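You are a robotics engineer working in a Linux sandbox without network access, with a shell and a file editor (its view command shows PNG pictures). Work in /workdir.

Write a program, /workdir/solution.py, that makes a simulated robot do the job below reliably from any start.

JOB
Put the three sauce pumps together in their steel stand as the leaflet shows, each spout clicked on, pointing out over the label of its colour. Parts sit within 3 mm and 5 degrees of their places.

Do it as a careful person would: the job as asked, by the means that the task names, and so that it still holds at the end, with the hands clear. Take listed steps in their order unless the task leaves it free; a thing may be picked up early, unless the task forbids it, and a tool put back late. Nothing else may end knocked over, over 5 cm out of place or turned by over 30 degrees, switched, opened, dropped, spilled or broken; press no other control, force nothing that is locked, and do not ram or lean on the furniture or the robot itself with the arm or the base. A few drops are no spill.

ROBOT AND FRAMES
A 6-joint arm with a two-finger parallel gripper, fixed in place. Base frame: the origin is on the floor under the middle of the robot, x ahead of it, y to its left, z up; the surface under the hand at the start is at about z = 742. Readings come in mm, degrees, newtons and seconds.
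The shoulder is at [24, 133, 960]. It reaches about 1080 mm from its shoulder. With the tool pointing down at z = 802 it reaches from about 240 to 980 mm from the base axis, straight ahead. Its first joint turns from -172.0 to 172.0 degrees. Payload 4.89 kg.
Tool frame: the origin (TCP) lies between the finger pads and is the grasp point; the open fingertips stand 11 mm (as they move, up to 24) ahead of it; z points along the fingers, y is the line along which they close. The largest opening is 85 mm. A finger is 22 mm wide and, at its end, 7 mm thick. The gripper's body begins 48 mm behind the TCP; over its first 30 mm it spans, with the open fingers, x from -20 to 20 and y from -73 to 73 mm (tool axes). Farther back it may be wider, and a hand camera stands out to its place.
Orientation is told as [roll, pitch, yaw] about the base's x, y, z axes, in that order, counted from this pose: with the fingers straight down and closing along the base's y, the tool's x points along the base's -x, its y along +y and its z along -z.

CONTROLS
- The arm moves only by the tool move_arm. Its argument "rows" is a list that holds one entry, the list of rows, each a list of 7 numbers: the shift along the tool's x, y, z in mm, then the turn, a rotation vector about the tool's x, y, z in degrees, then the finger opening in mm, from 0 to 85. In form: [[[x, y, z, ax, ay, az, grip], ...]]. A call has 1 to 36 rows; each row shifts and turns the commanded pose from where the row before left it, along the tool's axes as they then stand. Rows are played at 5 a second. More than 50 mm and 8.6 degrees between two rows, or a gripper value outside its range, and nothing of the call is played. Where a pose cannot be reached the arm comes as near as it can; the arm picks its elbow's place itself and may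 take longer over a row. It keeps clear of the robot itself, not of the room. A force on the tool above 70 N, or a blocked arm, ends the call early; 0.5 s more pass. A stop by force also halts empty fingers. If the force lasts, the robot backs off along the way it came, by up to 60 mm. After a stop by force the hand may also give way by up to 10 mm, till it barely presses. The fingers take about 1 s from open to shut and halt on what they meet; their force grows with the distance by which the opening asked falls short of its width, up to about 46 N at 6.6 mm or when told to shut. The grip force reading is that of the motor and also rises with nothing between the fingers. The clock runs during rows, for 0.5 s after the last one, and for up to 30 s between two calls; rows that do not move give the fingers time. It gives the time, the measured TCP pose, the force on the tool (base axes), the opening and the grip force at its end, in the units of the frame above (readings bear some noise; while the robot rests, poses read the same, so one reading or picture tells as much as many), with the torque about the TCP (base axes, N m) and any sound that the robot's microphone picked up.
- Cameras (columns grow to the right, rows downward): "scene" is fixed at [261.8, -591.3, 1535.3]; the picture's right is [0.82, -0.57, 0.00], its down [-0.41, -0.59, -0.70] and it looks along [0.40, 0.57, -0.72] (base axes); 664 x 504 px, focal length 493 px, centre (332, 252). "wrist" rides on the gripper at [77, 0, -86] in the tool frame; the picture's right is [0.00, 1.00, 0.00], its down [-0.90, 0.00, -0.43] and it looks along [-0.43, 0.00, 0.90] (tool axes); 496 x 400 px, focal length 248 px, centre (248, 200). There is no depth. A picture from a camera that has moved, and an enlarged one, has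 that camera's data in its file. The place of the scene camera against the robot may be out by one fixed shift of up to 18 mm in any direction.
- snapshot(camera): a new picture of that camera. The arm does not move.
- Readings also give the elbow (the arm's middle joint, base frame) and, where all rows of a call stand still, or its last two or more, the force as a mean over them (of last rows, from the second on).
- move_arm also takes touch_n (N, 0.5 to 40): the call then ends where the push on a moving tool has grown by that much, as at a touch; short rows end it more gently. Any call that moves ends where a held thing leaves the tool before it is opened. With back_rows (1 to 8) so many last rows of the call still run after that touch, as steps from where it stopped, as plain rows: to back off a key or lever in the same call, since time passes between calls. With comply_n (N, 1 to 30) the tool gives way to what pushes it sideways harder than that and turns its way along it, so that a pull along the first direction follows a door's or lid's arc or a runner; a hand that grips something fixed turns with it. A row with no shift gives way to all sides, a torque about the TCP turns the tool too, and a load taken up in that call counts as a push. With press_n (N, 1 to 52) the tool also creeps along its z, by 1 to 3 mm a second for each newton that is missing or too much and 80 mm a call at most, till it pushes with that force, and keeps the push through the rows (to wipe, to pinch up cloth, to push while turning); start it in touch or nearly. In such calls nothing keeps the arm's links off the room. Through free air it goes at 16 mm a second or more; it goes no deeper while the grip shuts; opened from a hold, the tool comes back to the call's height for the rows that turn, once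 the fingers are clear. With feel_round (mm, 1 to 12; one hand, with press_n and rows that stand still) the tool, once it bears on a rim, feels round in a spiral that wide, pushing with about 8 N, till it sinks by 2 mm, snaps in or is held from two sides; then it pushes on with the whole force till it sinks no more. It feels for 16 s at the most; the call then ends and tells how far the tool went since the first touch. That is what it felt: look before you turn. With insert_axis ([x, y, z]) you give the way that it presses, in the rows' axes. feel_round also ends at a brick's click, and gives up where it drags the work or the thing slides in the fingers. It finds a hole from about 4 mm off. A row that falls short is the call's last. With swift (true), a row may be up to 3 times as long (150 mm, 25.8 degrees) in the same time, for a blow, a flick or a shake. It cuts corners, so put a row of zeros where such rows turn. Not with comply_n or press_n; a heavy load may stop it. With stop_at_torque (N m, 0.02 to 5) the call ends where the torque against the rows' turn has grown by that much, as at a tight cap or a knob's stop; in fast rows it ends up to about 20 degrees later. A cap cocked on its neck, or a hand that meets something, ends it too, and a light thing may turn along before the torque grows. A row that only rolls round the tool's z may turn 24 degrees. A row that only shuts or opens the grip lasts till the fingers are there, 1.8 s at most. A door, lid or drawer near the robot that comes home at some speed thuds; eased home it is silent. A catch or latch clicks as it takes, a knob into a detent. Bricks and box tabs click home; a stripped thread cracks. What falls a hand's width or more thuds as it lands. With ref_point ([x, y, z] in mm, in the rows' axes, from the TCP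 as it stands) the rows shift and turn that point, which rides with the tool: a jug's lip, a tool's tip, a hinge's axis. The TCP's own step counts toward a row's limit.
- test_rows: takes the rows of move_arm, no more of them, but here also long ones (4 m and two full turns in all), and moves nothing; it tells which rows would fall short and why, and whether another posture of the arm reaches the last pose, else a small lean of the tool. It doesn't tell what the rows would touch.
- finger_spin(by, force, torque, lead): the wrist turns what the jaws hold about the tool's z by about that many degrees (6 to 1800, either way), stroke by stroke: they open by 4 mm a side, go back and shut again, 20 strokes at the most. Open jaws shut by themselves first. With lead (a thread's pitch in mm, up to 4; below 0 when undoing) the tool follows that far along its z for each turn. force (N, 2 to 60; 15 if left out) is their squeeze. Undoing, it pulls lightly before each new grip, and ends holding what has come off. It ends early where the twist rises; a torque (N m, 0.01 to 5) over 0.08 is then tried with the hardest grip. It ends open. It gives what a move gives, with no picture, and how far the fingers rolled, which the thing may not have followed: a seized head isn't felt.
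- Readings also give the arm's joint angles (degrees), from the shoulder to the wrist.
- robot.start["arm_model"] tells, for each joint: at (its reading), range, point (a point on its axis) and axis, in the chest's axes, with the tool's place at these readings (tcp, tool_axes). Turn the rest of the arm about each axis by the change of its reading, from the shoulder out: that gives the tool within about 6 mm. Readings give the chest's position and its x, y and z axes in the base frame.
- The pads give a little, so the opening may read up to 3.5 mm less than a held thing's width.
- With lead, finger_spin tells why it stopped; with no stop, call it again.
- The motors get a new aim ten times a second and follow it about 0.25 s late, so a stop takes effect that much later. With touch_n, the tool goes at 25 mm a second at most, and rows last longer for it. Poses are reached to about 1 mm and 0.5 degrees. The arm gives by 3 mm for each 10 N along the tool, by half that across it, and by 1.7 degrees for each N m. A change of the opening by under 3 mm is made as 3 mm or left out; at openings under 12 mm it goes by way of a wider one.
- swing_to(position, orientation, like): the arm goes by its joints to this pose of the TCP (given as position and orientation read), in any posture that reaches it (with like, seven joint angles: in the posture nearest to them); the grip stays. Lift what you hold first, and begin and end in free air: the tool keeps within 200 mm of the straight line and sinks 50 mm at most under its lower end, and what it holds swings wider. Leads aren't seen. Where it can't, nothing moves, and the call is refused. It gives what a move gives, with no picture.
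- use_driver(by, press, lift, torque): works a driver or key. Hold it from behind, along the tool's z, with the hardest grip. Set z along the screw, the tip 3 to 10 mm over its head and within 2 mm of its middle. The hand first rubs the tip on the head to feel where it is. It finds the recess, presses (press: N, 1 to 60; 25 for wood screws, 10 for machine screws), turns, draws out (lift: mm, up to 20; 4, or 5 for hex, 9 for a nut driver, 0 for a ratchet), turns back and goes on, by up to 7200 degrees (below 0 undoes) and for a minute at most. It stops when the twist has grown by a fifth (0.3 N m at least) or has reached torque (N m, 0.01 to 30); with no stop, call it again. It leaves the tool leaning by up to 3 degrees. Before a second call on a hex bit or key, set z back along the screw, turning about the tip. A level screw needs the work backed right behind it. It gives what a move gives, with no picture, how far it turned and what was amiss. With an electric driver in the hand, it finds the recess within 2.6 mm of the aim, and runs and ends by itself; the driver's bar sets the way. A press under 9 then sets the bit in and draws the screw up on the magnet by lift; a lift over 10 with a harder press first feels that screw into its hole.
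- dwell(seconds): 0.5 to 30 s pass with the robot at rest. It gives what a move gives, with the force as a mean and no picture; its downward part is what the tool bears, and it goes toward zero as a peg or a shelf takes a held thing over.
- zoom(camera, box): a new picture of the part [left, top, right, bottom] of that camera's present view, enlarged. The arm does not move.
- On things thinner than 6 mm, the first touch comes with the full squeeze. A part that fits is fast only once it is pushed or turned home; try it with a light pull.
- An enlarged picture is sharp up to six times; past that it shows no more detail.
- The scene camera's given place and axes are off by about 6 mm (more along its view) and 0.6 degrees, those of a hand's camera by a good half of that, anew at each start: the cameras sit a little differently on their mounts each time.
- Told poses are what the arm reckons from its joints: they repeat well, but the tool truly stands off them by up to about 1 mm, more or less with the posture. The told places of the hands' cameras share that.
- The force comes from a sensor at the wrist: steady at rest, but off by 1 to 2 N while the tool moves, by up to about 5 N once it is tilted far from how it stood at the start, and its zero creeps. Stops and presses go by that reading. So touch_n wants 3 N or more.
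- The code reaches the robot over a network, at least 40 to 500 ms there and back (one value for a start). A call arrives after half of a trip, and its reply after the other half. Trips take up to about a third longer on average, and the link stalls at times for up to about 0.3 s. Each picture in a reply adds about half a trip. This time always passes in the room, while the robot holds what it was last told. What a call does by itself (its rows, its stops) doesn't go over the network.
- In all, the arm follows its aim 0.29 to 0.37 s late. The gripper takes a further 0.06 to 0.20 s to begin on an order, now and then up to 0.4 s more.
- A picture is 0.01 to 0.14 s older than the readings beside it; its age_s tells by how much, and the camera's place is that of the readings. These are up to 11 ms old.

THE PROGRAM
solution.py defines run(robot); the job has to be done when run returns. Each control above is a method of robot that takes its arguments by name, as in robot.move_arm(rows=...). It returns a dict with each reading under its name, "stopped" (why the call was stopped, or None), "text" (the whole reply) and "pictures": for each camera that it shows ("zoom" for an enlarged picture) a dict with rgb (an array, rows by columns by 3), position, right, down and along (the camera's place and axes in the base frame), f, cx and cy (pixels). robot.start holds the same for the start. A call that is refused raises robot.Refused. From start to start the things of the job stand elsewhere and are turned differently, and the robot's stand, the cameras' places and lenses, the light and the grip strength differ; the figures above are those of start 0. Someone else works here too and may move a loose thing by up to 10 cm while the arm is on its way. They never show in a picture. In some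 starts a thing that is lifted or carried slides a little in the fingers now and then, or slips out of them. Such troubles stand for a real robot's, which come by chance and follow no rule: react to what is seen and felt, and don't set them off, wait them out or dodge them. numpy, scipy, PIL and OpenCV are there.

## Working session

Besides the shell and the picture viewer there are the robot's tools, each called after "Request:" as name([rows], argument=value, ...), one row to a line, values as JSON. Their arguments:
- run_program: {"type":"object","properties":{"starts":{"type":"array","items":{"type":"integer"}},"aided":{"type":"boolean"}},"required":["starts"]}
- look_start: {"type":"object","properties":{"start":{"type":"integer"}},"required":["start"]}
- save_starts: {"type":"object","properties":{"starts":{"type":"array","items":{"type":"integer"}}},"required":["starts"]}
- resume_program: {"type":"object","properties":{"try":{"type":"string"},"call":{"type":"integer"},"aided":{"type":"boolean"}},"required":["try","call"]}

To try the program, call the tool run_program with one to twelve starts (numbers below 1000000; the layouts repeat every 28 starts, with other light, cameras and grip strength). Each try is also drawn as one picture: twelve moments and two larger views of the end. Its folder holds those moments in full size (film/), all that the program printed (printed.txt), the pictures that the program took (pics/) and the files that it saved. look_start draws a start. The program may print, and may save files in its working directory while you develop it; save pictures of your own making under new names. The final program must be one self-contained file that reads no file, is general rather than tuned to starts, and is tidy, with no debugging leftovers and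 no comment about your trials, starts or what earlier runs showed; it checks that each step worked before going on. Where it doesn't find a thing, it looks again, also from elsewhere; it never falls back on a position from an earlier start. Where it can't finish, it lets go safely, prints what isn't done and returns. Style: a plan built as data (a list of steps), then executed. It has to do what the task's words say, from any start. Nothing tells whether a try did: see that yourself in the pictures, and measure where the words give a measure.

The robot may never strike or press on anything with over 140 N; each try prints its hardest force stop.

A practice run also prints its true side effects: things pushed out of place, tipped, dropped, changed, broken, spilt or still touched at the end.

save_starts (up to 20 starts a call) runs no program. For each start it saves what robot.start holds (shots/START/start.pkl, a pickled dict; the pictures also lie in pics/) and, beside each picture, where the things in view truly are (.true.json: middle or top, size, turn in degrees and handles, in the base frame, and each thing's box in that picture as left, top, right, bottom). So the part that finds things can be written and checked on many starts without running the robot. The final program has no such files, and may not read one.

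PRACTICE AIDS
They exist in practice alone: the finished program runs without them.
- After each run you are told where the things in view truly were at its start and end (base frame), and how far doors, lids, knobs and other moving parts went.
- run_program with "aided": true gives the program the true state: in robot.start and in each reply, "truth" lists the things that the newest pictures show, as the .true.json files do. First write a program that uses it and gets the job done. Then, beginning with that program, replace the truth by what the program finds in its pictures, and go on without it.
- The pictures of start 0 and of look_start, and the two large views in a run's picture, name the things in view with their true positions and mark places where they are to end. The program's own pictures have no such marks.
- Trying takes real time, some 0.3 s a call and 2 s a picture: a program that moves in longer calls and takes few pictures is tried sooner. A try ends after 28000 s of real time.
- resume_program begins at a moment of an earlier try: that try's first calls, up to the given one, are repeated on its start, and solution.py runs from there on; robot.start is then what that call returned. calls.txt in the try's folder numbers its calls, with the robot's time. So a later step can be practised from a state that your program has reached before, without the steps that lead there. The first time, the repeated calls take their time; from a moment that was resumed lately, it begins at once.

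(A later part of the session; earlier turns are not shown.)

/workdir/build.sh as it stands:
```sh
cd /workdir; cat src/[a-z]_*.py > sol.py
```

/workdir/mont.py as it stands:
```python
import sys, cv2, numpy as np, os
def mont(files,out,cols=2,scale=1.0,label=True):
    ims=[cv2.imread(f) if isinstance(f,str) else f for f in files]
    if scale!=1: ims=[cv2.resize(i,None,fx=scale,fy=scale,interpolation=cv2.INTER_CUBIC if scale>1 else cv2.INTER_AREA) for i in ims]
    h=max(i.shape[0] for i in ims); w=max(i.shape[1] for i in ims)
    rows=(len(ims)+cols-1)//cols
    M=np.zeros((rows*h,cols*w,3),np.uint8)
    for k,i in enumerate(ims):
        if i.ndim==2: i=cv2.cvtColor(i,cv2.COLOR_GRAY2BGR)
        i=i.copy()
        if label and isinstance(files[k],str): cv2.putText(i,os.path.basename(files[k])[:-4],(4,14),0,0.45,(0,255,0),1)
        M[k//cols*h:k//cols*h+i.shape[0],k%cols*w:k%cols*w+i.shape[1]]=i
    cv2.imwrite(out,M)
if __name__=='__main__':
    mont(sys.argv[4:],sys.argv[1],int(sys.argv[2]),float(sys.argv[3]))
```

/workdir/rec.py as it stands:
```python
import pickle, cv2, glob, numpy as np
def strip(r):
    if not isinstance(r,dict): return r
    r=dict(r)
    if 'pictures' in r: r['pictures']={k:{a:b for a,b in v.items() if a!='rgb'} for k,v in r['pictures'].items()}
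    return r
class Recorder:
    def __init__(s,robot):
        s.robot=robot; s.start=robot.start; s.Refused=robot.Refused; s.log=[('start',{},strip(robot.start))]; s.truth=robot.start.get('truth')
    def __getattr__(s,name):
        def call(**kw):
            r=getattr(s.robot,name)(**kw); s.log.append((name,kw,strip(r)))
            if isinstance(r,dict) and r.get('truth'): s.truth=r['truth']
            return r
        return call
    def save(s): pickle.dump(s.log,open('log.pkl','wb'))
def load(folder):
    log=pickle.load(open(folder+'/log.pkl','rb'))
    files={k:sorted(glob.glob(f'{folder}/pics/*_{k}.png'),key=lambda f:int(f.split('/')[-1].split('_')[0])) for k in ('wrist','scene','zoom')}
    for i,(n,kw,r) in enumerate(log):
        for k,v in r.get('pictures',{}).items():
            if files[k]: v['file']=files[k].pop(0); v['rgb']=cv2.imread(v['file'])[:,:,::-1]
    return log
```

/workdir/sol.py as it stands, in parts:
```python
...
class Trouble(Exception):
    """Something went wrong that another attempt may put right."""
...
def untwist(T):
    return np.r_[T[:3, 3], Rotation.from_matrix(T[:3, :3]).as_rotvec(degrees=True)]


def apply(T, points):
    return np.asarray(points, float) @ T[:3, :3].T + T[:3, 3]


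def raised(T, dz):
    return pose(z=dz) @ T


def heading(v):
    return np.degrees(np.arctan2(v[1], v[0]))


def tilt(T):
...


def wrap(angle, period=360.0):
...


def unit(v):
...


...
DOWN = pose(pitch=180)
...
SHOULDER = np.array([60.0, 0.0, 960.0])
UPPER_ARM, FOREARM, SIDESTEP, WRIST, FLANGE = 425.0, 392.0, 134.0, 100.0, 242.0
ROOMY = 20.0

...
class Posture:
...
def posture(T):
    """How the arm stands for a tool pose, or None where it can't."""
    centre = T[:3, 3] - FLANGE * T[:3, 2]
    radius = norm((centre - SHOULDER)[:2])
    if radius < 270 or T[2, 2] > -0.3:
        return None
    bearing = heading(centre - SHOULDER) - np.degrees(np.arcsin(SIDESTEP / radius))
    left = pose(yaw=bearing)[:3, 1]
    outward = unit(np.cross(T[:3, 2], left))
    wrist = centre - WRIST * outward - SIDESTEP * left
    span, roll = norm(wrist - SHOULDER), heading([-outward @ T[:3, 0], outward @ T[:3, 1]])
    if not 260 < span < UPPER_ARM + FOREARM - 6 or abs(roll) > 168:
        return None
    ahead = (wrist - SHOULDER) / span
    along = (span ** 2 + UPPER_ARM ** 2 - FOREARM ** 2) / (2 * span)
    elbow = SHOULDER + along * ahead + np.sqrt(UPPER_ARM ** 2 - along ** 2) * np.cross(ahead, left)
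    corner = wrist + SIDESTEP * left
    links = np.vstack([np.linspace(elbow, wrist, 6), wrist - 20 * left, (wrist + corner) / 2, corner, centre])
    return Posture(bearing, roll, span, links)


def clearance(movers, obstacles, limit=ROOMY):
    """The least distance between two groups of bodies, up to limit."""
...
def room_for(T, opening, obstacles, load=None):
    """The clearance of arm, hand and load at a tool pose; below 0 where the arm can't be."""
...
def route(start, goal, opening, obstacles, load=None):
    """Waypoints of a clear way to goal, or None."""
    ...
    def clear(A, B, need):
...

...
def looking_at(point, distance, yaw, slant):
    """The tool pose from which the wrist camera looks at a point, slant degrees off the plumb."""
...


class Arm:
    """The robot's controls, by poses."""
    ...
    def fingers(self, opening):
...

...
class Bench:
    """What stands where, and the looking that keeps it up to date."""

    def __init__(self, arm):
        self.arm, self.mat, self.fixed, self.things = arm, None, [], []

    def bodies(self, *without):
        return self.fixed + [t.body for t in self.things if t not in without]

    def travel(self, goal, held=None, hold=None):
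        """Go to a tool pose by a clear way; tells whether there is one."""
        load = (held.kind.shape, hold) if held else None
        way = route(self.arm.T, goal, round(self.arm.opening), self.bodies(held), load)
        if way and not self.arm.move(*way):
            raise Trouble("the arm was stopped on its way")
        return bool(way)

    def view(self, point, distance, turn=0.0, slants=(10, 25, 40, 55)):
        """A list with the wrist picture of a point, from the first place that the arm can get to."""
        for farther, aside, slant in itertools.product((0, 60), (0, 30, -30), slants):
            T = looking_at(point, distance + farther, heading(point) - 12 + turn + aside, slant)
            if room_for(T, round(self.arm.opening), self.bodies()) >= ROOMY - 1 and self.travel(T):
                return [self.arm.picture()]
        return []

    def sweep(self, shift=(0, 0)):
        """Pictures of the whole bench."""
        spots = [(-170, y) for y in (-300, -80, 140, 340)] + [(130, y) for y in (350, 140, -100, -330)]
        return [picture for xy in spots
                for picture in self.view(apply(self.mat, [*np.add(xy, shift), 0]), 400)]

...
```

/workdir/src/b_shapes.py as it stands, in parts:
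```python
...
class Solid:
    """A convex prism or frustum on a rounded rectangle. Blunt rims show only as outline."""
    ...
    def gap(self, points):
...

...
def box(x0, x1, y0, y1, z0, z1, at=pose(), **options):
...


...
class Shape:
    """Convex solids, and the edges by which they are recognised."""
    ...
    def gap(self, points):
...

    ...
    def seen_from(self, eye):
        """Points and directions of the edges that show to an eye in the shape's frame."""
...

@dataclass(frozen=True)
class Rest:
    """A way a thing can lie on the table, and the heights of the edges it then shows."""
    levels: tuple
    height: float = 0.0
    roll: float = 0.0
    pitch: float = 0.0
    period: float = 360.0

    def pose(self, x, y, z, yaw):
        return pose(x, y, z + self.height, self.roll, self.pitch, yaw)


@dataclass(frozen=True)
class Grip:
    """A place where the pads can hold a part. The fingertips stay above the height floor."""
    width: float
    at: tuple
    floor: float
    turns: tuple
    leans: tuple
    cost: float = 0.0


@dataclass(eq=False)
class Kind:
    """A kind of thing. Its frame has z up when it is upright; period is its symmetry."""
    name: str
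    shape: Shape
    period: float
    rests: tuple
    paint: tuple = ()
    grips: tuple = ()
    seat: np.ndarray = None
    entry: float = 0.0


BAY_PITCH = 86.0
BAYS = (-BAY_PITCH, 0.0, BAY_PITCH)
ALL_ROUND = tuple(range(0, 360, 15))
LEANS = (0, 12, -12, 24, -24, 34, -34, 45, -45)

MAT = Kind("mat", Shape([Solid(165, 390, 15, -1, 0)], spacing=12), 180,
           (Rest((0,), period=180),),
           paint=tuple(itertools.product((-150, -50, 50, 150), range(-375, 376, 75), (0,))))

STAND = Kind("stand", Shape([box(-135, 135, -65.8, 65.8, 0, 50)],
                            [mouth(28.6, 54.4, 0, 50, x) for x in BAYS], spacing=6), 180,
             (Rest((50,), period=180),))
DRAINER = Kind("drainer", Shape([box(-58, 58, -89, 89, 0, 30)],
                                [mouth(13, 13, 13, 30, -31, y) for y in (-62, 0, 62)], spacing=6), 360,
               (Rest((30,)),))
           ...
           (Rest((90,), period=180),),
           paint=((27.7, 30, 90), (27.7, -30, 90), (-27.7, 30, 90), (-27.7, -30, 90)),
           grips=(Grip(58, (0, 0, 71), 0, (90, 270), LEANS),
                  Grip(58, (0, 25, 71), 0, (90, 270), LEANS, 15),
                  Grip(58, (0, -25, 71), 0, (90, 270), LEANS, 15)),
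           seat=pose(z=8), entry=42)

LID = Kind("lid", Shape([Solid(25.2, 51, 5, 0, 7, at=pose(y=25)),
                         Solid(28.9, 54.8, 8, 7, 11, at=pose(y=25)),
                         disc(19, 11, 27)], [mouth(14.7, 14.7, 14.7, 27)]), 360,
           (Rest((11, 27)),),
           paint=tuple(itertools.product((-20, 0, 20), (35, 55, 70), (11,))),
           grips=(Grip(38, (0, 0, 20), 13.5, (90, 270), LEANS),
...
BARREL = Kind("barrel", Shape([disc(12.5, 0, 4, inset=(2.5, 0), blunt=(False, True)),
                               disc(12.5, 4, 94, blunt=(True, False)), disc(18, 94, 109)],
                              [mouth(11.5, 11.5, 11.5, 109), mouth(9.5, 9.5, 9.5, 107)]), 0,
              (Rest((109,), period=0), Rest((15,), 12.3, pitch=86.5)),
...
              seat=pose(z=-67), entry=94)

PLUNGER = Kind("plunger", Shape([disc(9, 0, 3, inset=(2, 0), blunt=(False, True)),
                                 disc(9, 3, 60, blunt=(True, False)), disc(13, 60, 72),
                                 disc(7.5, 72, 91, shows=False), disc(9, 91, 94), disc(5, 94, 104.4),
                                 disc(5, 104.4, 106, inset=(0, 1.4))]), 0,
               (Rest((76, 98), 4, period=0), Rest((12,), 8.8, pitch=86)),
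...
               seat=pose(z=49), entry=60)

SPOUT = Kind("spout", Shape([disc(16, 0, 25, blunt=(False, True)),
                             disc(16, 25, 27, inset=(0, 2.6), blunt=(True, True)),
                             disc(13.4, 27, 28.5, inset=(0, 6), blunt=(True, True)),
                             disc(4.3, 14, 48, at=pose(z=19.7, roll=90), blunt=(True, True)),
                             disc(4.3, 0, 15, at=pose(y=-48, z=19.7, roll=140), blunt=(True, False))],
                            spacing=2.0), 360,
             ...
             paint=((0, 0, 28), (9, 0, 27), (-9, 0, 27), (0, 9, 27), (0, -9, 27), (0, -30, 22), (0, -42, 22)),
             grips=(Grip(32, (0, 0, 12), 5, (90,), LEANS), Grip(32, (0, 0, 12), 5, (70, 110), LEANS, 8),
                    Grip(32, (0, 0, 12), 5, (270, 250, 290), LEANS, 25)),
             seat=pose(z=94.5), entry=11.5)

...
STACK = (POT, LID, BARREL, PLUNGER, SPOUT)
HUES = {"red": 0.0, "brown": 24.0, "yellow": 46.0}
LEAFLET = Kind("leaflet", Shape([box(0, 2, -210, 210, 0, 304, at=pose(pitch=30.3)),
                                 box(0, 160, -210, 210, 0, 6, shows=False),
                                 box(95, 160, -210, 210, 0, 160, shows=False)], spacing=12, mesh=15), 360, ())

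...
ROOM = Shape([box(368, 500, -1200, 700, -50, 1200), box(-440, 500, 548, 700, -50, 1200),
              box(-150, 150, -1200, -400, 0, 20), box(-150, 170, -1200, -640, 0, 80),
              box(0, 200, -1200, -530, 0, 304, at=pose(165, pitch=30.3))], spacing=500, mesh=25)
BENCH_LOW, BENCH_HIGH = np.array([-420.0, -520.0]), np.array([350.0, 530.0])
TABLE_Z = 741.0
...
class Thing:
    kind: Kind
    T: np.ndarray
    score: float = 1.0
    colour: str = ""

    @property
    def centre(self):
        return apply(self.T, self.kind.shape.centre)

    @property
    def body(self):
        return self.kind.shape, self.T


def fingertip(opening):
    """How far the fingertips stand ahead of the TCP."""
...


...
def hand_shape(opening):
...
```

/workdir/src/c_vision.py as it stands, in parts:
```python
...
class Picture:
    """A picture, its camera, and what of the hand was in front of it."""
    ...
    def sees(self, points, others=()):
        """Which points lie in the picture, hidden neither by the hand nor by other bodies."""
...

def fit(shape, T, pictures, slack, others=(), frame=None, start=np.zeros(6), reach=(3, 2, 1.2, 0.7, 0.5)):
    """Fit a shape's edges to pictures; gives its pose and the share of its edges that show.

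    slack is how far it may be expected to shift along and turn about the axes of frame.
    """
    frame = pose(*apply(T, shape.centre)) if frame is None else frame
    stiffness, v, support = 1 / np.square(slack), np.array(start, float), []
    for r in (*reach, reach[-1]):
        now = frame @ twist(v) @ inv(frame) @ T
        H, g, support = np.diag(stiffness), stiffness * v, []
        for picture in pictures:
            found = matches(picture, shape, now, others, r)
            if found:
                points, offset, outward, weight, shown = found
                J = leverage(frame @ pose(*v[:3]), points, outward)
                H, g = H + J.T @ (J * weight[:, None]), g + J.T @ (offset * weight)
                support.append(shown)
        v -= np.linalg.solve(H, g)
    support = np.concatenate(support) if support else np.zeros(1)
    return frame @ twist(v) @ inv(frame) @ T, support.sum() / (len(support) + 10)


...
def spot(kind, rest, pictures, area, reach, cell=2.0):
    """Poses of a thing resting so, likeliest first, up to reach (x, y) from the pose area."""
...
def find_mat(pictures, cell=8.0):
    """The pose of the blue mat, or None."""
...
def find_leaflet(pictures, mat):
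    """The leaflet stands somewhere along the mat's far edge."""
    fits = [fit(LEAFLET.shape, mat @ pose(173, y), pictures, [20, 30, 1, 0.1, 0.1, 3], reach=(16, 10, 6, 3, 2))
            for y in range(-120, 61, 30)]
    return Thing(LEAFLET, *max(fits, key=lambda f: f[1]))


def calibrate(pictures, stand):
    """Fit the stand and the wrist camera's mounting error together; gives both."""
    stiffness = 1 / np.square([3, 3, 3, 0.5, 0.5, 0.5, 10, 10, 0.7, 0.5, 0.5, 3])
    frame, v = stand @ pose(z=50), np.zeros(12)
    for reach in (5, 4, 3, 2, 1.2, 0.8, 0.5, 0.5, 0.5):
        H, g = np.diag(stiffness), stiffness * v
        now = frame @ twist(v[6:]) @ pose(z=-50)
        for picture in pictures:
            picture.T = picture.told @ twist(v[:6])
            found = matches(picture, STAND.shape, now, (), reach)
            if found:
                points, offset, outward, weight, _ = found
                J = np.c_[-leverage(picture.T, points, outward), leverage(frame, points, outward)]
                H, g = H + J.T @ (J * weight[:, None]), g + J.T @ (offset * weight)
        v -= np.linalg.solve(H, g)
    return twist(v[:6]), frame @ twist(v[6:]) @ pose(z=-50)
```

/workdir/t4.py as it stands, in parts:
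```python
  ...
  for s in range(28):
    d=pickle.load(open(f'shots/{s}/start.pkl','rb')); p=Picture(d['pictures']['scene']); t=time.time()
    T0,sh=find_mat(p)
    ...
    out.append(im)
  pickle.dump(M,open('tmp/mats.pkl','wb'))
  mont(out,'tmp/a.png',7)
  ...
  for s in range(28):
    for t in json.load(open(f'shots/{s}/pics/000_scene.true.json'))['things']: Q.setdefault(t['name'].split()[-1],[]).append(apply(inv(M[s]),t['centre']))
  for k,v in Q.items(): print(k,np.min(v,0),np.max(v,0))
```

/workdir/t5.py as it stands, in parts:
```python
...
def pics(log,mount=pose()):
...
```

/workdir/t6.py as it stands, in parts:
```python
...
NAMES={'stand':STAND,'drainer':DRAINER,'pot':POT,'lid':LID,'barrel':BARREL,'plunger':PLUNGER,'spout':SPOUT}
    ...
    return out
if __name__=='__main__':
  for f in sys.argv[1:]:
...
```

```bash
cd /workdir; python3 - <<'E'
s=open('src/b_shapes.py').read()
a=s.index('@dataclass(frozen=True)\nclass Grip'); b=s.index('BAY_PITCH =')
s=s[:a]+'''@dataclass(frozen=True)
class Grip:
    """A place where the pads can hold a part. The fingertips stay above the height floor."""
    width: float
    at: tuple
    floor: float
    turns: tuple
    leans: tuple
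    cost: float = 0.0
    seats: bool = True


@dataclass(eq=False)
class Kind:
    """A kind of thing. Its frame has z up when it is upright; period is its symmetry.

    seat is its pose on what bears it, entry how deep it goes in, push the force that may take.
    """
    name: str
    shape: Shape
    period: float
    rests: tuple = ()
    paint: tuple = ()
    grips: tuple = ()
    squeeze: float = 85.0
    seat: np.ndarray = None
    entry: float = 0.0
    push: float = 0.0


'''+s[b:]
s=s.replace('''MAT = Kind("mat", Shape([Solid(165, 390, 15, -1, 0)], spacing=12), 180,
           (Rest((0,), period=180),),
           paint=tuple(itertools.product((-150, -50, 50, 150), range(-375, 376, 75), (0,))))
''','''MAT = Kind("mat", Shape([Solid(165, 390, 15, -1, 0)], spacing=12, mesh=100), 180)
''')
s=s.replace('''           paint=((27.7, 30, 90), (27.7, -30, 90), (-27.7, 30, 90), (-27.7, -30, 90)),
''','')
s=s.replace('seat=pose(z=8), entry=42','squeeze=4.5, seat=pose(z=8), entry=42')
s=s.replace('seat=pose(z=49), entry=60','seat=pose(z=49), entry=60, push=50')
s=s.replace('seat=pose(z=94.5), entry=11.5','seat=pose(z=94.5), entry=11.5, push=50')
s=s.replace('''grips=(Grip(36, (0, 0, 102), 96, ALL_ROUND, LEANS),),''','''grips=(Grip(36, (0, 0, 102), 96, ALL_ROUND, LEANS),
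                     Grip(25, (0, 0, 60), 0, (0, 180), ACROSS, seats=False)),''')
s=s.replace('''grips=(Grip(26, (0, 0, 67), 62.5, ALL_ROUND, LEANS),),''','''grips=(Grip(26, (0, 0, 67), 62.5, ALL_ROUND, LEANS),
                      Grip(26, (0, 0, 66), 0, (0, 180), ACROSS, seats=False)),''')
s=s.replace('''Grip(32, (0, 0, 12), 5, (70, 110), LEANS, 8),
                    Grip(32, (0, 0, 12), 5, (270, 250, 290), LEANS, 25))''','''
                    Grip(32, (0, 0, 12), 5, (55, 72, 108, 125), LEANS, 8),
                    Grip(32, (0, 0, 12), 5, (235, 252, 270, 288, 305), LEANS, 15),
                    Grip(8.6, (0, -36, 19), 5, (90, 270), LEANS, seats=False))''').replace('LEANS), \n','LEANS),\n')
s=s.replace('LEANS = (0, 12, -12, 24, -24, 34, -34, 45, -45)','LEANS = (0, 12, -12, 24, -24, 34, -34, 45, -45)\nACROSS = tuple(side * lean for lean in (60, 75, 90, 105, 120) for side in (1, -1))')
s=s.replace("mesh=15), 360, ())","mesh=15), 360)")
a=s.index('@dataclass(eq=False)\nclass Thing'); b=s.index('    @property\n    def centre(self):\n        return apply(self.T')
s=s[:a]+'''@dataclass(eq=False)
class Thing:
    """A thing and its last known pose; lost while it isn't known to be there."""
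    kind: Kind
    T: np.ndarray = None
    score: float = 0.0
    colour: str = ""
    lost: bool = True

    @property
    def name(self):
        return f"{self.colour} {self.kind.name}".strip()

'''+s[b:]
open('src/b_shapes.py','w').write(s)
s=open('src/c_vision.py').read()
s=s.replace("[3, 3, 3, 0.5, 0.5, 0.5, 10, 10, 0.7, 0.5, 0.5, 3]","[3, 3, 3, 0.5, 0.5, 0.5, 10, 10, 0.03, 0.5, 0.5, 3]")
s=s.replace('''    frame, v = stand @ pose(z=50), np.zeros(12)''','''    frame, v = pose(*stand[:2, 3], TABLE_Z + 50, yaw=heading(stand[:, 0])), np.zeros(12)''')
s=s.replace('''    fits = [fit(LEAFLET.shape, mat @ pose(173, y), pictures, [20, 30, 1, 0.1, 0.1, 3], reach=(16, 10, 6, 3, 2))
            for y in range(-120, 61, 30)]
    return Thing(LEAFLET, *max(fits, key=lambda f: f[1]))''','''    fits = [fit(LEAFLET.shape, mat @ pose(174, y), pictures, [0.1, 30, 0.1, 0.01, 0.01, 0.05],
                reach=(16, 10, 6, 4)) for y in range(-120, 61, 30)]
    return max(fits, key=lambda f: f[1])[0]''')
s+='''

def painted(kind, T, pictures, others=()):
    """The name of the colour that a thing shows; None where that rules out its kind."""
    if not kind.paint:
        return ""
    colours = np.vstack([p.colours(apply(T, kind.paint), others) for p in pictures])
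    if len(colours) == 0:
        return None
    red, green, blue = np.median(colours, axis=0)
    if kind is LID:
        return "" if max(red, green, blue) < 110 and blue < 1.3 * red + 6 else None
    if red < 1.35 * blue + 8:
        return None
    hue = 60 * (green - blue) / (red - blue)
    return min(HUES, key=lambda name: abs(HUES[name] - hue))


def read_labels(pictures, stand):
    """The stand's pose with its labels toward -y, and their colours by bay; or None."""
    patch = np.array(list(itertools.product(range(-28, 29, 7), [-66.5], (14, 19, 31, 36))))
    for T in (stand, stand @ pose(yaw=180)):
        facing = [p for p in pictures if unit(apply(inv(T), p.T[:3, 3]) - [0, -66, 25])[1] < -0.15]
        samples = [np.vstack([np.zeros((0, 3))] + [p.colours(apply(T, patch + [x, 0, 0])) for p in facing])
                   for x in BAYS]
        if min(map(len, samples)) < 10:
            continue
        red, green, blue = np.array([np.median(s, axis=0) for s in samples]).T
        reddest, yellowest = np.argmax((red - green) / (red + 20)), np.argmax(green - blue)
        if reddest != yellowest and min((red / (blue + 5))[[reddest, yellowest]]) > 1.35:
            return T, [{reddest: "red", yellowest: "yellow"}.get(bay, "brown") for bay in range(3)]
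    return None
'''
open('src/c_vision.py','w').write(s)
E
cat > src/e_bench.py <<'E'


# ---------------------------------------------------------------- the bench

TABLE = Shape([box(-1500, 1500, -1500, 1500, -50, 0)], spacing=3000, mesh=3000), pose(z=TABLE_Z)
CLUTTER = Shape([box(-420, 370, -560, 550, 0, 115)], spacing=500, mesh=50)
LIKELY, SURE = 0.33, 0.4


def level(T):
    """The pose on the table under T, turned as T is."""
    return pose(*T[:2, 3], TABLE_Z, yaw=heading(T[:, 0]))


def apart(A, B, kind):
    """How far two poses of a thing differ, in mm and degrees, up to its symmetry."""
    D = inv(A) @ B
    spin = abs(wrap(heading(D[:, 0]), kind.period)) if kind.period else 0.0
    return norm(apply(D, kind.shape.centre) - kind.shape.centre), max(tilt(D), spin)


class Bench:
    """What stands where, and the looking that keeps it up to date."""

    def __init__(self, arm):
        self.arm, self.mat, self.fixed, self.labels = arm, None, [], []
        self.stand, self.drainer = Thing(STAND), Thing(DRAINER)
        self.loose = [Thing(kind, colour=colour if kind is SPOUT else "") for kind in STACK for colour in HUES]
        self.stacks = [[] for _ in BAYS]

    @property
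    def things(self):
        return [self.stand, self.drainer, *self.loose, *sum(self.stacks, [])]

    def bodies(self, *without):
        return self.fixed + [t.body for t in self.things if t.T is not None and t not in without]

    def travel(self, goal, load=None, held=None):
        """Go to a tool pose by a clear way; tells whether there is one."""
        way = route(self.arm.T, goal, round(self.arm.opening), [TABLE, *self.bodies(held)], load)
        if way and not self.arm.move(*way):
            raise Trouble("the arm was stopped on its way")
        return bool(way)

    def view(self, point, distance, yaw=None, slants=(10, 25, 40, 55)):
        """A list with the wrist picture of a point, from the first place that the arm can get to."""
        yaw = heading(point) - 12 if yaw is None else yaw
        for farther, aside, slant in itertools.product((0, 60, 120), (0, 30, -30), slants):
            T = looking_at(point, distance + farther, yaw + aside, slant)
            if room_for(T, round(self.arm.opening), self.bodies()) >= ROOMY - 1 and self.travel(T):
                return [self.arm.picture()]
        return []

    def sweep(self, shift=0.0):
        """Pictures of the whole bench."""
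        spots = [(-150, y) for y in (-300, -80, 140, 340)] + [(130, y) for y in (350, 140, -100, -330)]
        return [picture for x, y in spots for picture in self.view(apply(self.mat, [x + shift, y + shift, 0]), 400)]

    def survey(self):
        """Find the furniture, the stand, its labels and the parts, and calibrate the wrist camera."""
        scene = self.arm.scene()
        self.mat = find_mat([scene])
        self.fixed = [(ROOM, self.mat), (CLUTTER, self.mat)]
        self.fixed += [(LEAFLET.shape, self.mat @ pose(174, y)) for y in (-160, 100)]
        pictures = self.sweep()
        self.mat = level(find_mat(pictures))
        self.fixed = [(ROOM, self.mat), (LEAFLET.shape, find_leaflet(pictures, self.mat)), (CLUTTER, self.mat)]
        self.discover([STAND], pictures)
        if self.stand.lost:
            raise Trouble("the stand isn't to be seen")
        close = []
        for turn, slants in ((90, (38, 28)), (180, (12, 25)), (270, (38, 28)), (0, (12, 25))):
            close += self.view(self.stand.centre, 290, heading(self.stand.T[:, 0]) + turn, slants)
        self.arm.mount, self.stand.T = calibrate(close, self.stand.T)
        for picture in pictures:
            picture.T = picture.told @ self.arm.mount
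        labels = read_labels(close + pictures, self.stand.T)
        if not labels:
            raise Trouble("the labels can't be read")
        self.stand.T, self.labels = labels
        self.fixed.pop()
        self.discover([DRAINER], pictures)
        self.discover(STACK, pictures + close)

    def examine(self, thing, T, pictures, reach=(4, 3, 2, 1.2, 0.8)):
        """A thing of this one's kind as it fits the pictures near the pose T."""
        others = self.bodies(thing, *[t for t in self.things if t.lost or t.kind is DRAINER])
        frame = pose(*apply(T, thing.kind.shape.centre * [1, 1, 0]))
        T, score = fit(thing.kind.shape, T, pictures, [4, 4, 0.15, 0.5, 0.5, 6], others, frame, reach=reach)
        colour = painted(thing.kind, T, pictures, others)
        return Thing(thing.kind, T, 0.0 if colour is None else score, colour)

    def vacant(self, kind, T):
        """Whether such a thing can be there, on this bench and in no other thing's place."""
        centre = apply(T, kind.shape.centre)
        there = apply(inv(self.mat), centre)[:2]
        bodies = self.fixed[:2] + [t.body for t in self.things if not t.lost]
        return ((there > BENCH_LOW) & (there < BENCH_HIGH)).all() and all(
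            shape.gap(apply(inv(at), [centre]))[0] > 4 for shape, at in bodies)

    def guesses(self, kind, pictures, area, reach):
        if kind is PLUNGER and not self.drainer.lost:
            yield from (self.drainer.T @ pose(31, y, 4) for y in (-62, 0, 62))
        for rest in kind.rests:
            spots = spot(kind, rest, pictures, area, reach, 2.0 + 2 * (kind.shape.radius > 100))
            yield from itertools.islice((T for T in itertools.islice(spots, 150) if self.vacant(kind, T)
                                         and painted(kind, T, pictures) is not None), 6)

    def discover(self, kinds, pictures, near=None, reach=140):
        """Look in pictures for the lost things of these kinds, near a point or on the whole bench."""
        if near is None:
            area, reach = self.mat @ pose(*(BENCH_LOW + BENCH_HIGH) / 2), (BENCH_HIGH - BENCH_LOW) / 2
        else:
            area, reach = pose(*near[:2], TABLE_Z), (reach, reach)
        lost = [t for t in self.things if t.lost and t.kind in kinds]
        found = [self.examine(thing, T, pictures) for thing in {t.kind: t for t in lost}.values()
                 for T in self.guesses(thing.kind, pictures, area, reach)]
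        for new in sorted(found, key=lambda t: -t.score):
            like = [t for t in lost if t.lost and t.kind is new.kind and t.colour == new.colour]
            if like and new.score > LIKELY and self.vacant(new.kind, new.T):
                thing = min(like, key=lambda t: 1e3 if t.T is None else norm(t.centre - new.centre))
                self.put(thing, new.T)
                thing.score = new.score

    def put(self, thing, T):
        """Note a thing's new pose; what is in the stand goes along with it."""
        if thing is self.stand and self.labels:
            T = min(T, T @ pose(yaw=180), key=lambda A: -A[:, 0] @ thing.T[:, 0])
            for part in sum(self.stacks, []):
                part.T = T @ inv(thing.T) @ part.T
        thing.T, thing.lost = T, False

    def refresh(self, picture, *without):
        """Check the things that a picture shows well, and find again those that have moved."""
        for thing in [self.stand, self.drainer, *self.loose]:
            if thing.lost or thing in without or norm(thing.centre - picture.T[:3, 3]) > 380:
                continue
            points = apply(thing.T, thing.kind.shape.seen_from(apply(inv(thing.T), picture.T[:3, 3]))[0])
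            if picture.sees(points, self.bodies(thing, self.drainer)).mean() > 0.7:
                new = self.examine(thing, thing.T, [picture])
                thing.score, thing.lost = new.score, new.score < LIKELY
                if thing.lost:
                    self.discover([thing.kind], [picture], thing.centre)
                elif thing is not self.stand or apart(thing.T, new.T, STAND)[0] > 2:
                    self.put(thing, new.T)

    def find(self, thing):
        """Look for a lost thing round its last place, and then all over the bench."""
        if thing.T is not None:
            near, pictures = np.r_[thing.centre[:2], TABLE_Z + 30], []
            for turn in (0, 70, -70):
                pictures += self.view(near, 330, heading(near) - 12 + turn)
                self.discover([thing.kind], pictures, near, 220)
                if not thing.lost:
                    return
        for shift in (40, -40):
            self.discover([thing.kind], self.sweep(shift))
            if not thing.lost:
                return
        raise Trouble(f"a {thing.name} isn't to be seen")
E
cat > src/f_grips.py <<'E'


# ---------------------------------------------------------------- choosing grips

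PAD_DEPTH, STAND_OFF, LIFT, HOVER = 7.0, 70.0, 35.0, 22.0


@dataclass(eq=False)
class Hold:
    """How a part lies in the fingers: H is its pose in the tool's frame."""
    H: np.ndarray
    grip: Grip
    cost: float

    @property
    def open(self):
        return round(self.grip.width + 14)


@dataclass
class Place:
    """Where a part is to be put, the thing that bears it, and how deep it goes in."""
    T: np.ndarray
    support: Thing = None
    entry: float = 0.0


@lru_cache(maxsize=None)
def holds(kind):
    found = []
    for grip in kind.grips:
        tip = fingertip(grip.width)
        for turn, lean in itertools.product(grip.turns, grip.leans):
            tool = pose(*grip.at, yaw=turn) @ pose(pitch=-lean) @ DOWN @ pose(z=PAD_DEPTH - tip)
            tool = raised(tool, max(0, grip.floor - apply(tool, [[11, 0, tip], [-11, 0, tip]])[:, 2].min()))
            hold = Hold(inv(tool), grip, grip.cost + grip.seats * abs(lean) * (0.6 if lean > 0 else 0.9))
            if clearance([(hand_shape(hold.open), tool)], [(kind.shape, pose())]) > 1:
                found.append(hold)
    return found


def alike(kind, T):
    """The poses in which a part lies just as at T."""
    return [T @ pose(yaw=yaw) for yaw in range(0, 360, int(kind.period) or 15)]


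def strain(tool):
    """How awkward a tool pose is for the arm."""
    arm = posture(tool)
    if arm is None or abs(arm.roll) > 162:
        return np.inf
    return 0.08 * abs(arm.roll) + max(0, arm.span - 785) + 0.3 * tilt(tool @ DOWN) + 100 * abs(tool[2, 1])


def access(tool, opening, rise, obstacles, beneath):
    """The cost of taking the hand to a tool pose, and from there back or up by rise."""
    poses = [tool, tool @ pose(z=-STAND_OFF), tool @ pose(z=-STAND_OFF / 2), raised(tool, rise)]
    cost, room = max(map(strain, poses)), ROOMY
    if cost == np.inf or clearance([(hand_shape(opening), tool)], beneath) < 1:
        return np.inf
    for T in poses:
        room = min(room, room_for(T, opening, obstacles))
        if room < 2:
            return np.inf
    return cost + 0.25 * (ROOMY - room) ** 2


def cheapest(options, rough, exact):
    """The least exact cost and its option, trying the options in the order of a lower bound."""
    best, choice = np.inf, None
    for bound, option in sorted(((rough(o), o) for o in options), key=lambda pair: pair[0]):
        if bound >= best - 3:
            break
        cost = exact(option)
        if cost < best:
            best, choice = cost, option
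    return best, choice


class Transfer:
    """The ways of taking a part from where it lies to a place."""

    def __init__(self, bench, part, place):
        self.bench, self.part, self.place, self.costs = bench, part, place, {}

    def at(self, place, T, hold):
        tool = T @ inv(hold.H)
        key = (np.round(tool, 1) + 0.0).tobytes(), hold.open, place.entry
        if key not in self.costs:
            beneath = [TABLE] + ([place.support.body] if place.support else [])
            self.costs[key] = access(tool, hold.open, max(LIFT, place.entry + HOVER),
                                     self.bench.bodies(self.part, place.support), beneath)
        return self.costs[key]

    def putting(self, hold, place):
        """The cost of putting the held part in a place, and its best pose there."""
        poses = alike(self.part.kind, place.T) if place.support else [place.T]
        return cheapest(poses, lambda T: strain(T @ inv(hold.H)), lambda T: self.at(place, T, hold))

    def direct(self, T, place):
        """The cost and the hold of the best single move from the pose T to a place."""
        def exact(hold):
            taking = self.at(Place(T), T, hold)
            return taking if taking == np.inf else hold.cost + taking + self.putting(hold, place)[0]

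        options = [h for h in holds(self.part.kind) if h.grip.seats or not place.support]
        return cheapest(options, lambda h: h.cost + strain(T @ inv(h.H)), exact)

    def free_spots(self):
        """Places on the table with room round them, the nearest to the part first."""
        points = apply(self.bench.mat, list(itertools.product(range(-330, 121, 30), range(-350, 421, 35), [8])))
        room = np.min([shape.gap(apply(inv(T), points)) for shape, T in self.bench.bodies(self.part)], axis=0)
        reach = norm((points - SHOULDER)[:, :2], axis=1)
        rank = 4 * np.minimum(room, 150) - 2 * np.maximum(abs(reach - 560) - 120, 0)
        rank -= 0.2 * norm(points - self.part.centre, axis=1)
        chosen = []
        for k in np.argsort(-rank):
            if room[k] > self.part.kind.shape.radius + 10 and all(norm(points[k] - p) > 80 for p in chosen):
                chosen.append(points[k])
        return chosen[:4]

    def stopovers(self, point):
        """The ways in which the part can be set down at a point."""
        for rest in self.part.kind.rests[:: 1]:
            for yaw in range(0, int(rest.period) or 1, 30):
                T = rest.pose(0, 0, TABLE_Z, yaw)
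                T[:2, 3] += point[:2] - apply(T, self.part.kind.shape.centre)[:2]
                yield Place(T)

    def first_move(self):
        """The hold and the place of the next move: to the part's place, or to where it can be regripped."""
        cost, hold = self.direct(self.part.T, self.place)
        if hold:
            return cost, hold, self.place
        for point in self.free_spots():
            moves = []
            for stop in self.stopovers(point):
                if tilt(stop.T) > 45 or tilt(self.part.T) < 45:
                    cost, hold = self.direct(self.part.T, stop)
                    if hold:
                        moves.append((500 + cost + self.direct(stop.T, self.place)[0], hold, stop))
            if moves and min(m[0] for m in moves) < np.inf:
                return min(moves, key=lambda m: m[0])
        return np.inf, None, None
E
sed -i 's/self.part.kind.rests\[:: 1\]/self.part.kind.rests/' src/f_grips.py
sh build.sh; cat > t7.py <<'E'
from t6 import *
import json,pickle
M=pickle.load(open('tmp/mats.pkl','rb')); M[13]=pose(620,-37,741); 
def from_truth(t):
    k=NAMES[t['name'].split()[-1]]; c=np.array(t['centre'],float)
    if k is BARREL and t['tilt']>45:
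        T=k.rests[1].pose(0,0,TABLE_Z,heading(c)+10)
    else: T=pose(0,0,t['foot_top_z'][0],yaw=t['yaw'])
    off={LID:[0,25,0],SPOUT:[0,-22.5,0]}.get(k,k.shape.centre)
    T[:2,3]+=c[:2]-apply(T,off)[:2]
    return k,T
class FakeArm:
    T=pose(450,0,1050)@DOWN; opening=85
    def move(s,*w,**k): s.T=w[-1]; return True
def world(s):
    d=pickle.load(open(f'shots/{s}/start.pkl','rb')); p=Picture(d['pictures']['scene'])
    b=Bench(FakeArm()); b.mat=level(M[13] if s==13 else find_mat([p]))
    b.fixed=[(ROOM,b.mat),(LEAFLET.shape,find_leaflet([p],b.mat))]
    for t in json.load(open(f'shots/{s}/pics/000_scene.true.json'))['things']:
        if t['name'].split()[-1] not in NAMES: continue
        k,T=from_truth(t); th=[x for x in b.things if x.kind is k and x.lost][0]; th.T=T; th.lost=False
    pl=[x for x in b.loose if x.kind is PLUNGER and not x.lost]
    if len(pl)==3: b.drainer.T=pose(*np.mean([x.T[:2,3] for x in pl],0),741,yaw=heading(pl[0].T[:,0]))@pose(-31); b.drainer.lost=False
    return b
if __name__=='__main__':
  print([len(holds(k)) for k in STACK])
  for s in map(int,sys.argv[1:]):
    b=world(s); t0=time.time(); o=[]
    for kind in STACK:
      for bay in range(3):
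        sup=b.stacks[bay][-1] if b.stacks[bay] else b.stand
        T=(sup.T if b.stacks[bay] else sup.T@pose(BAYS[bay]))@kind.seat
        place=Place(T,sup,kind.entry)
        c=[x for x in b.loose if x.kind is kind and not x.lost]
        if not c: o.append('unseen'); b.stacks[bay].append(Thing(kind,T,lost=False)); continue
        if kind is SPOUT: c=c[:1]
        part=c[0]
        for _ in range(3):
            tr=Transfer(b,part,place); cost,hold,dest=tr.first_move()
            if not hold: o.append(f'NONE {kind.name} {part.centre.round()}'); break
            b.arm.opening=hold.open; tool=part.T@inv(hold.H)
            ok1=b.travel(tool@pose(z=-STAND_OFF)); b.arm.T=raised(tool,LIFT); b.arm.opening=hold.grip.width
            D=tr.putting(hold,dest)[1]
            ok2=b.travel(raised(D,dest.entry+HOVER)@inv(hold.H),(kind.shape,hold.H),part); b.arm.T=D@inv(hold.H)@pose(z=-STAND_OFF)
            if cost>60 or not(ok1 and ok2): o.append(f'{kind.name} c{cost:.0f} lean{tilt(tool@DOWN):.0f}'+('' if ok1 else ' NOWAY1')+('' if ok2 else ' NOWAY2'))
            part.T=D
            if dest is place: break
        part.T=T; b.loose.remove(part); b.stacks[bay].append(part)
    print(s,round(time.time()-t0),o,flush=True)
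E
python3 t7.py $(seq 0 13) > tmp/o1.txt 2>&1 & python3 t7.py $(seq 14 27) > tmp/o2.txt 2>&1; wait; cat tmp/o1.txt tmp/o2.txt
```

```text
[54, 234, 236, 236, 108]
0 3 ['NONE spout [402.  32. 754.]']
1 3 []
2 3 ['pot c66 lean12', 'barrel c573 lean4']
3 2 []
4 2 ['pot c96 lean12']
5 2 ['pot c130 lean24']
6 3 ['pot c65 lean12']
7 2 []
8 3 ['pot c66 lean12', 'pot c62 lean12']
9 2 []
10 2 []
11 2 []
12 2 []
13 4 ['pot c93 lean24', 'spout c570 lean0']
[54, 234, 236, 236, 108]
14 2 []
15 2 ['pot c86 lean0']
16 2 []
17 2 []
18 4 ['spout c534 lean0']
19 2 []
20 2 ['barrel c61 lean45']
21 3 ['barrel c589 lean19']
22 2 ['pot c66 lean0']
23 3 ['spout c71 lean0']
24 2 []
25 3 ['pot c67 lean0', 'spout c74 lean12']
26 2 []
27 2 ['pot c60 lean12', 'spout c66 lean0']
```

```bash
cd /workdir; sed -i 's/if radius < 270 or/if radius < 225 or/; s/if not 260 < span/if not 150 < span/' src/d_arm.py
cat > src/g_work.py <<'E'


# ---------------------------------------------------------------- handling parts

class Worker:
    """Carries out the steps of the plan."""

    def __init__(self, robot):
        self.arm = Arm(robot)
        self.bench = Bench(self.arm)
        self.held, self.hold = None, None

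    @property
    def in_hand(self):
        return self.arm.T @ self.hold.H

    def place_of(self, kind, bay):
        stack = self.bench.stacks[bay]
        if stack:
            return Place(stack[-1].T @ kind.seat, stack[-1], kind.entry)
        return Place(self.bench.stand.T @ pose(BAYS[bay]) @ kind.seat, self.bench.stand, kind.entry)

    def choose(self, kind, bay):
        """The loose part that is easiest to take to a bay."""
        parts = [t for t in self.bench.loose if t.kind is kind and t.colour in ("", self.bench.labels[bay])]
        if all(t.lost for t in parts):
            self.bench.find(parts[0])
        place = self.place_of(kind, bay)
        return min((t for t in parts if not t.lost), key=lambda t: Transfer(self.bench, t, place).first_move()[0])

    def approach(self, part, bay):
        """Bring the open hand over a part that is seen to be there; gives the hold and the next place."""
        arm, bench = self.arm, self.bench
        for _ in range(5):
            _, hold, place = Transfer(bench, part, self.place_of(part.kind, bay)).first_move()
            if hold is None:
                raise Trouble(f"there is no way to grip the {part.name}")
            before = part.T
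            arm.grip = hold.open
            if not bench.travel(part.T @ inv(hold.H) @ pose(z=-STAND_OFF)):
                raise Trouble(f"there is no way to the {part.name}")
            picture = arm.picture()
            bench.refresh(picture, part)
            new = bench.examine(part, part.T, [picture])
            print("   look", part.name, round(new.score, 2), np.round(untwist(inv(part.T) @ new.T), 1), [(t.name, round(t.score, 2)) for t in bench.things if t.lost])
            part.T, part.lost = new.T if new.score > SURE else part.T, new.score <= SURE
            if part.lost:
                bench.discover([part.kind], [picture], part.centre)
            missing = [t for t in bench.things if t.lost and t.T is not None]
            for thing in missing:
                bench.find(thing)
            if not missing and max(apart(before, part.T, part.kind)) < 6:
                part.T = min(alike(part.kind, part.T), key=lambda T: -T[:, 0] @ before[:, 0])
                if Transfer(bench, part, place).at(Place(part.T), part.T, hold) < np.inf:
                    return hold, place
        raise Trouble(f"the {part.name} doesn't stay where it is seen")

    def pick(self, part, hold):
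        arm = self.arm
        tool = part.T @ inv(hold.H)
        arm.move(tool @ pose(z=-STAND_OFF + 5))
        if not arm.move(tool, step=10, touch_n=6):
            raise Trouble(f"the fingers met something at the {part.name}")
        arm.fingers(hold.grip.width - part.kind.squeeze)
        print("   grip", arm.opening, np.round(untwist(inv(tool) @ arm.T), 1), arm.force)
        if not -3.6 < arm.opening - hold.grip.width < 2.5:
            raise Trouble(f"the fingers didn't close on the {part.name}")
        self.held, self.hold = part, Hold(inv(arm.T) @ part.T, hold.grip, hold.cost)
        self.hold.H[1, 3] += hold.H[1, 3] - self.hold.H[1, 3] if part.kind.period == 0 and tilt(part.T) < 45 else 0
        if not arm.move(raised(arm.T, LIFT), step=8, touch_n=15):
            raise Trouble(f"the {part.name} is caught")

    def measure_hold(self, picture):
        """Fit the held part to a picture; tells how far it has shifted in the fingers."""
        part, pads = self.held, self.arm.T @ pose(z=fingertip(self.arm.opening) - PAD_DEPTH)

        def attempt(slide, swing):
            return fit(part.kind.shape, self.in_hand, [picture], [3, 1, 3, 1, 5, 2], frame=pads,
                       start=[0, 0, slide, 0, swing, 0], reach=(3, 2, 1.2, 0.7, 0.5))

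        T, score = attempt(0, 0)
        if score < 0.6:
            T, score = max([(T, score)] + [attempt(slide, swing) for slide in (0, 5, 10)
                                           for swing in (-16, -8, -4, 0, 4, 8, 16)], key=lambda f: f[1])
        print("   hand", round(score, 2), np.round(untwist(inv(pads) @ T @ inv(self.in_hand) @ pads), 1))
        if score < LIKELY:
            raise Trouble(f"the {part.name} isn't to be made out in the fingers")
        self.hold.H = inv(self.arm.T) @ T

    def measure_support(self, picture, support):
        """Fit the thing that is to bear the held part."""
        others = [(self.held.kind.shape, self.in_hand), *self.bench.bodies(support, self.held)]
        T, score = fit(support.kind.shape, support.T, [picture], [2, 2, 0.05, 0.02, 0.02, 1], others,
                       reach=(2.5, 1.8, 1.2, 0.7, 0.5))
        print("   support", round(score, 2), np.round(untwist(inv(support.T) @ T), 1))
        if score > LIKELY:
            self.bench.put(support, T)

    def carry(self, place):
        """Bring the held part over a place; gives the pose that it is to have there."""
        _, T = Transfer(self.bench, self.held, place).putting(self.hold, place)
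        load = self.held.kind.shape, self.hold.H
        if T is None or not self.bench.travel(raised(T, place.entry + HOVER) @ inv(self.hold.H), load, self.held):
            raise Trouble(f"there is no way to the place of the {self.held.name}")
        return T

    def lower(self, T, depth, force):
        """Lower the held part toward the pose T, at most to depth under it; tells how far it stays short."""
        self.arm.move(raised(T, -depth) @ inv(self.hold.H), step=4, touch_n=force)
        self.ease()
        return (self.in_hand - T)[2, 3]

    def ease(self):
        """Take the weight of the arm off what it presses on."""
        if self.arm.force[2] > 4:
            self.arm.move(raised(self.arm.T, GIVE * self.arm.force[2]))

    def insert(self, bay):
        """Put the held part into its seat, as far as the grip can push it."""
        kind = self.held.kind
        for _ in range(4):
            self.carry(self.place_of(kind, bay))
            for _ in range(3):
                picture = self.arm.picture()
                self.measure_hold(picture)
                self.measure_support(picture, self.place_of(kind, bay).support)
                before = self.in_hand
                T = self.carry(self.place_of(kind, bay))
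                if max(apart(before, self.in_hand, kind)) < 3:
                    break
            self.arm.heard = ""
            short = self.lower(T, 5, 8)
            print("   lower", round(short, 1), self.arm.force)
            if kind.push and short < kind.entry - 3:
                short = self.lower(T, 9, 30)
                print("   push", round(short, 1), self.arm.force, self.arm.heard)
                return
            if abs(short) < 2.5:
                return
            self.arm.move(raised(self.arm.T, kind.entry + HOVER - short), step=10)
        raise Trouble(f"the {self.held.name} doesn't go in")

    def set_down(self, place):
        self.carry(place)
        self.measure_hold(self.arm.picture())
        self.lower(self.carry(place), 6, 5)

    def release(self):
        self.held.T, self.held = self.in_hand, None
        self.arm.fingers(self.hold.open)
        self.arm.move(self.arm.T @ pose(z=-STAND_OFF), step=15)

    def sits(self, part, bay):
        """Whether a part is seen in its place; notes its pose."""
        T = self.place_of(part.kind, bay).T
        pictures = [self.arm.picture()]
        for second in (False, True):
            if second:
                pictures += self.bench.view(part.centre, 200, slants=(45, 30))
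            others = self.bench.bodies(part)
            part.T, score = fit(part.kind.shape, T, pictures, [2, 2, 3, 1, 1, 2], others)
            shift, turn = apart(T, part.T, part.kind)
            print("   sits", round(score, 2), np.round(untwist(inv(T) @ part.T), 1))
            if score > LIKELY and shift < 2.2 and turn < 3:
                part.T = pose(*part.T[:2, 3] - T[:2, 3]) @ T
                return True
        return False

    def press(self, part):
        """Push a part home with the shut fingertips."""
        arm = self.arm
        top = apply(part.T, [0, 0, part.kind.shape.high[2]])
        tools = [pose(*top, yaw=yaw) @ DOWN @ pose(z=-fingertip(0)) for yaw in ALL_ROUND]
        _, tool = cheapest(tools, strain, lambda T: access(T, 0, LIFT, self.bench.bodies(part), [TABLE]))
        arm.fingers(0)
        if tool is None or not self.bench.travel(raised(tool, 25)):
            raise Trouble(f"there is no way to press the {part.name}")
        arm.move(raised(tool, -part.kind.entry - 20), step=4, touch_n=part.kind.push)
        self.ease()
        print("   press", np.round(untwist(inv(tool) @ arm.T), 1), arm.force, arm.heard)
        arm.move(raised(arm.T, 50), step=15)

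    def fit_part(self, kind, bay):
        part = self.choose(kind, bay)
        for _ in range(4):
            hold, place = self.approach(part, bay)
            print("  ", part.name, np.round(part.centre), "lean", round(tilt(part.T @ inv(hold.H) @ DOWN)), "" if place.support else "STOPOVER")
            self.pick(part, hold)
            if place.support:
                break
            self.set_down(place)
            self.release()
        else:
            raise Trouble(f"the {part.name} can't be gripped so that it goes in")
        self.insert(bay)
        self.release()
        if kind is SPOUT and "snap" not in self.arm.heard:
            self.press(part)
        if not self.sits(part, bay):
            if kind.push:
                self.press(part)
            if not (kind.push and self.sits(part, bay)):
                raise Trouble(f"the {part.name} doesn't sit")
        self.bench.loose.remove(part)
        self.bench.stacks[bay].append(part)

    def recover(self):
        """Get the hand empty and clear."""
        arm = self.arm
        if self.held:
            self.held.T, self.held.lost, self.held = self.in_hand, True, None
        arm.fingers(max(arm.opening + 10, 40))
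        arm.move(arm.T @ pose(z=-STAND_OFF), step=15)


# ---------------------------------------------------------------- the plan

def run(robot):
    worker = Worker(robot)
    worker.bench.survey()
    b = worker.bench
    print(np.round(untwist(worker.arm.mount), 2), np.round(untwist(b.stand.T), 1), b.labels, [(t.name, round(float(t.score), 2)) for t in b.things])
    for kind in STACK:
        for bay in range(3):
            for _ in range(3):
                try:
                    worker.fit_part(kind, bay)
                    break
                except Trouble as trouble:
                    print("TROUBLE", trouble, worker.arm.stopped, worker.arm.heard)
                    worker.recover()
            else:
                return
    print("DONE")
E
sed -i 's/^ROOMY = 20.0/ROOMY = 20.0\nGIVE = 0.3/' src/d_arm.py
cat > solution.py <<'E'
import sys; sys.path.insert(0,'/workdir')
import sol, io, contextlib, traceback
from rec import Recorder
def run(robot):
    robot=Recorder(robot); out=io.StringIO()
    try:
        with contextlib.redirect_stdout(out): sol.run(robot)
    except Exception: out.write('CRASH '+traceback.format_exc()[-700:])
    finally:
        robot.save(); open('out.txt','w').write(out.getvalue())
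        print('\n'.join(l[:200] for l in out.getvalue().split('\n') if not l.startswith('  ') and not l.startswith('['))[-900:])
E
sh build.sh; python3 t7.py 0 13 18
```

```text
[54, 234, 236, 236, 108]
0 2 []
13 3 ['spout c570 lean0']
18 4 ['spout c534 lean0']
```

Request:
run_program(starts=[0])

```text
start 0: the program ran to its end; ended at 21 s after 17 calls; force stops 0; side effects: none; picture: runs/011_start0/film.png
truly, at the start (base frame, mm): sauce pump stand middle [559.0, 18.0, 766.0], turned -86.0 degrees; sauce pot middle [713.0, 74.0, 786.0], turned 150.0 degrees; pump lid middle [545.0, 210.0, 755.0], turned -92.0 degrees; pump barrel middle [856.0, -281.0, 794.0], turned 102.0 degrees; pump plunger middle [613.0, -276.0, 798.0], turned -90.0 degrees; sauce pot middle [689.0, 261.0, 786.0], turned 132.0 degrees; pump lid middle [461.0, 306.0, 755.0], turned -85.0 degrees; pump barrel middle [741.0, -48.0, 796.0], turned 132.0 degrees; pump plunger middle [675.0, -276.0, 798.0], turned -90.0 degrees; sauce pot middle [694.0, 452.0, 786.0], turned -100.0 degrees; pump lid middle [521.0, 464.0, 755.0], turned -18.0 degrees; pump barrel middle [816.0, -362.0, 794.0], turned -49.0 degrees; pump plunger middle [737.0, -276.0, 798.0], turned -90.0 degrees; red spout middle [428.0, -130.0, 754.0], turned -146.0 degrees; yellow spout middle [381.0, -271.0, 754.0], turned -104.0 degrees; brown spout middle [402.0, 32.0, 754.0], turned -121.0 degrees
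truly, at the end (base frame, mm): sauce pump stand middle [559.0, 18.0, 766.0], turned -86.0 degrees; sauce pot middle [713.0, 74.0, 786.0], turned 150.0 degrees; pump lid middle [545.0, 210.0, 755.0], turned -92.0 degrees; pump barrel middle [856.0, -281.0, 794.0], turned 102.0 degrees; pump plunger middle [613.0, -276.0, 798.0], turned -90.0 degrees; sauce pot middle [689.0, 261.0, 786.0], turned 132.0 degrees; pump lid middle [461.0, 306.0, 755.0], turned -85.0 degrees; pump barrel middle [741.0, -48.0, 796.0], turned 132.0 degrees; pump plunger middle [675.0, -276.0, 798.0], turned -90.0 degrees; pump lid middle [521.0, 464.0, 755.0], turned -18.0 degrees; pump barrel middle [816.0, -362.0, 794.0], turned -49.0 degrees; pump plunger middle [737.0, -276.0, 798.0], turned -90.0 degrees; red spout middle [428.0, -130.0, 754.0], turned -146.0 degrees; yellow spout middle [381.0, -271.0, 754.0], turned -104.0 degrees; brown spout middle [402.0, 32.0, 754.0], turned -121.0 degrees; pump drainer middle [675.0, -245.0, 756.0], turned -90.0 degrees
CRASH Traceback (most recent call last):
sol.Trouble: the stand isn't to be seen
```

```bash
cd /workdir; cat >> rec.py <<'E'
class End(BaseException): pass
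class Replay:
    class Refused(Exception): pass
    def __init__(s,folder,upto=10**9):
        s.log=load(folder); s.start=s.log[0][2]; s.i=0; s.upto=upto
    def __getattr__(s,name):
        def call(**kw):
            s.i+=1
            if s.i>=min(len(s.log),s.upto) or s.log[s.i][0]!=name: raise End(s.i,name)
            return s.log[s.i][2]
        return call
E
cat > t8.py <<'E'
from t5 import *
from rec import *
r=Replay(sys.argv[1]); w=Worker(r); b=w.bench
P=pics(r.log)[:8]
try: b.survey()
except BaseException as e: print(repr(e))
area, reach = b.mat @ pose(*(BENCH_LOW + BENCH_HIGH) / 2), (BENCH_HIGH - BENCH_LOW) / 2
for T in b.guesses(STAND,P,area,reach):
    n=b.examine(b.stand,T,P); print(untwist(T),untwist(n.T),n.score)
E
python3 t8.py runs/011_start0
```

```text
Trouble("the stand isn't to be seen")
[560.91  18.94 741.     0.     0.    94.93] [560.91  18.94 741.     0.     0.    94.93] 0.0
[560.9   42.94 741.     0.     0.    94.93] [560.9   42.94 741.     0.     0.    94.93] 0.0
[556.88 102.94 741.     0.     0.    94.93] [556.88 102.94 741.     0.     0.    94.93] 0.0
[564.91  -1.06 741.     0.     0.    94.93] [564.91  -1.06 741.     0.     0.    94.93] 0.0
[556.89  74.94 741.     0.     0.    94.93] [556.89  74.94 741.     0.     0.    94.93] 0.0
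[552.88 126.94 741.     0.     0.    94.93] [552.88 126.94 741.     0.     0.    94.93] 0.0
```

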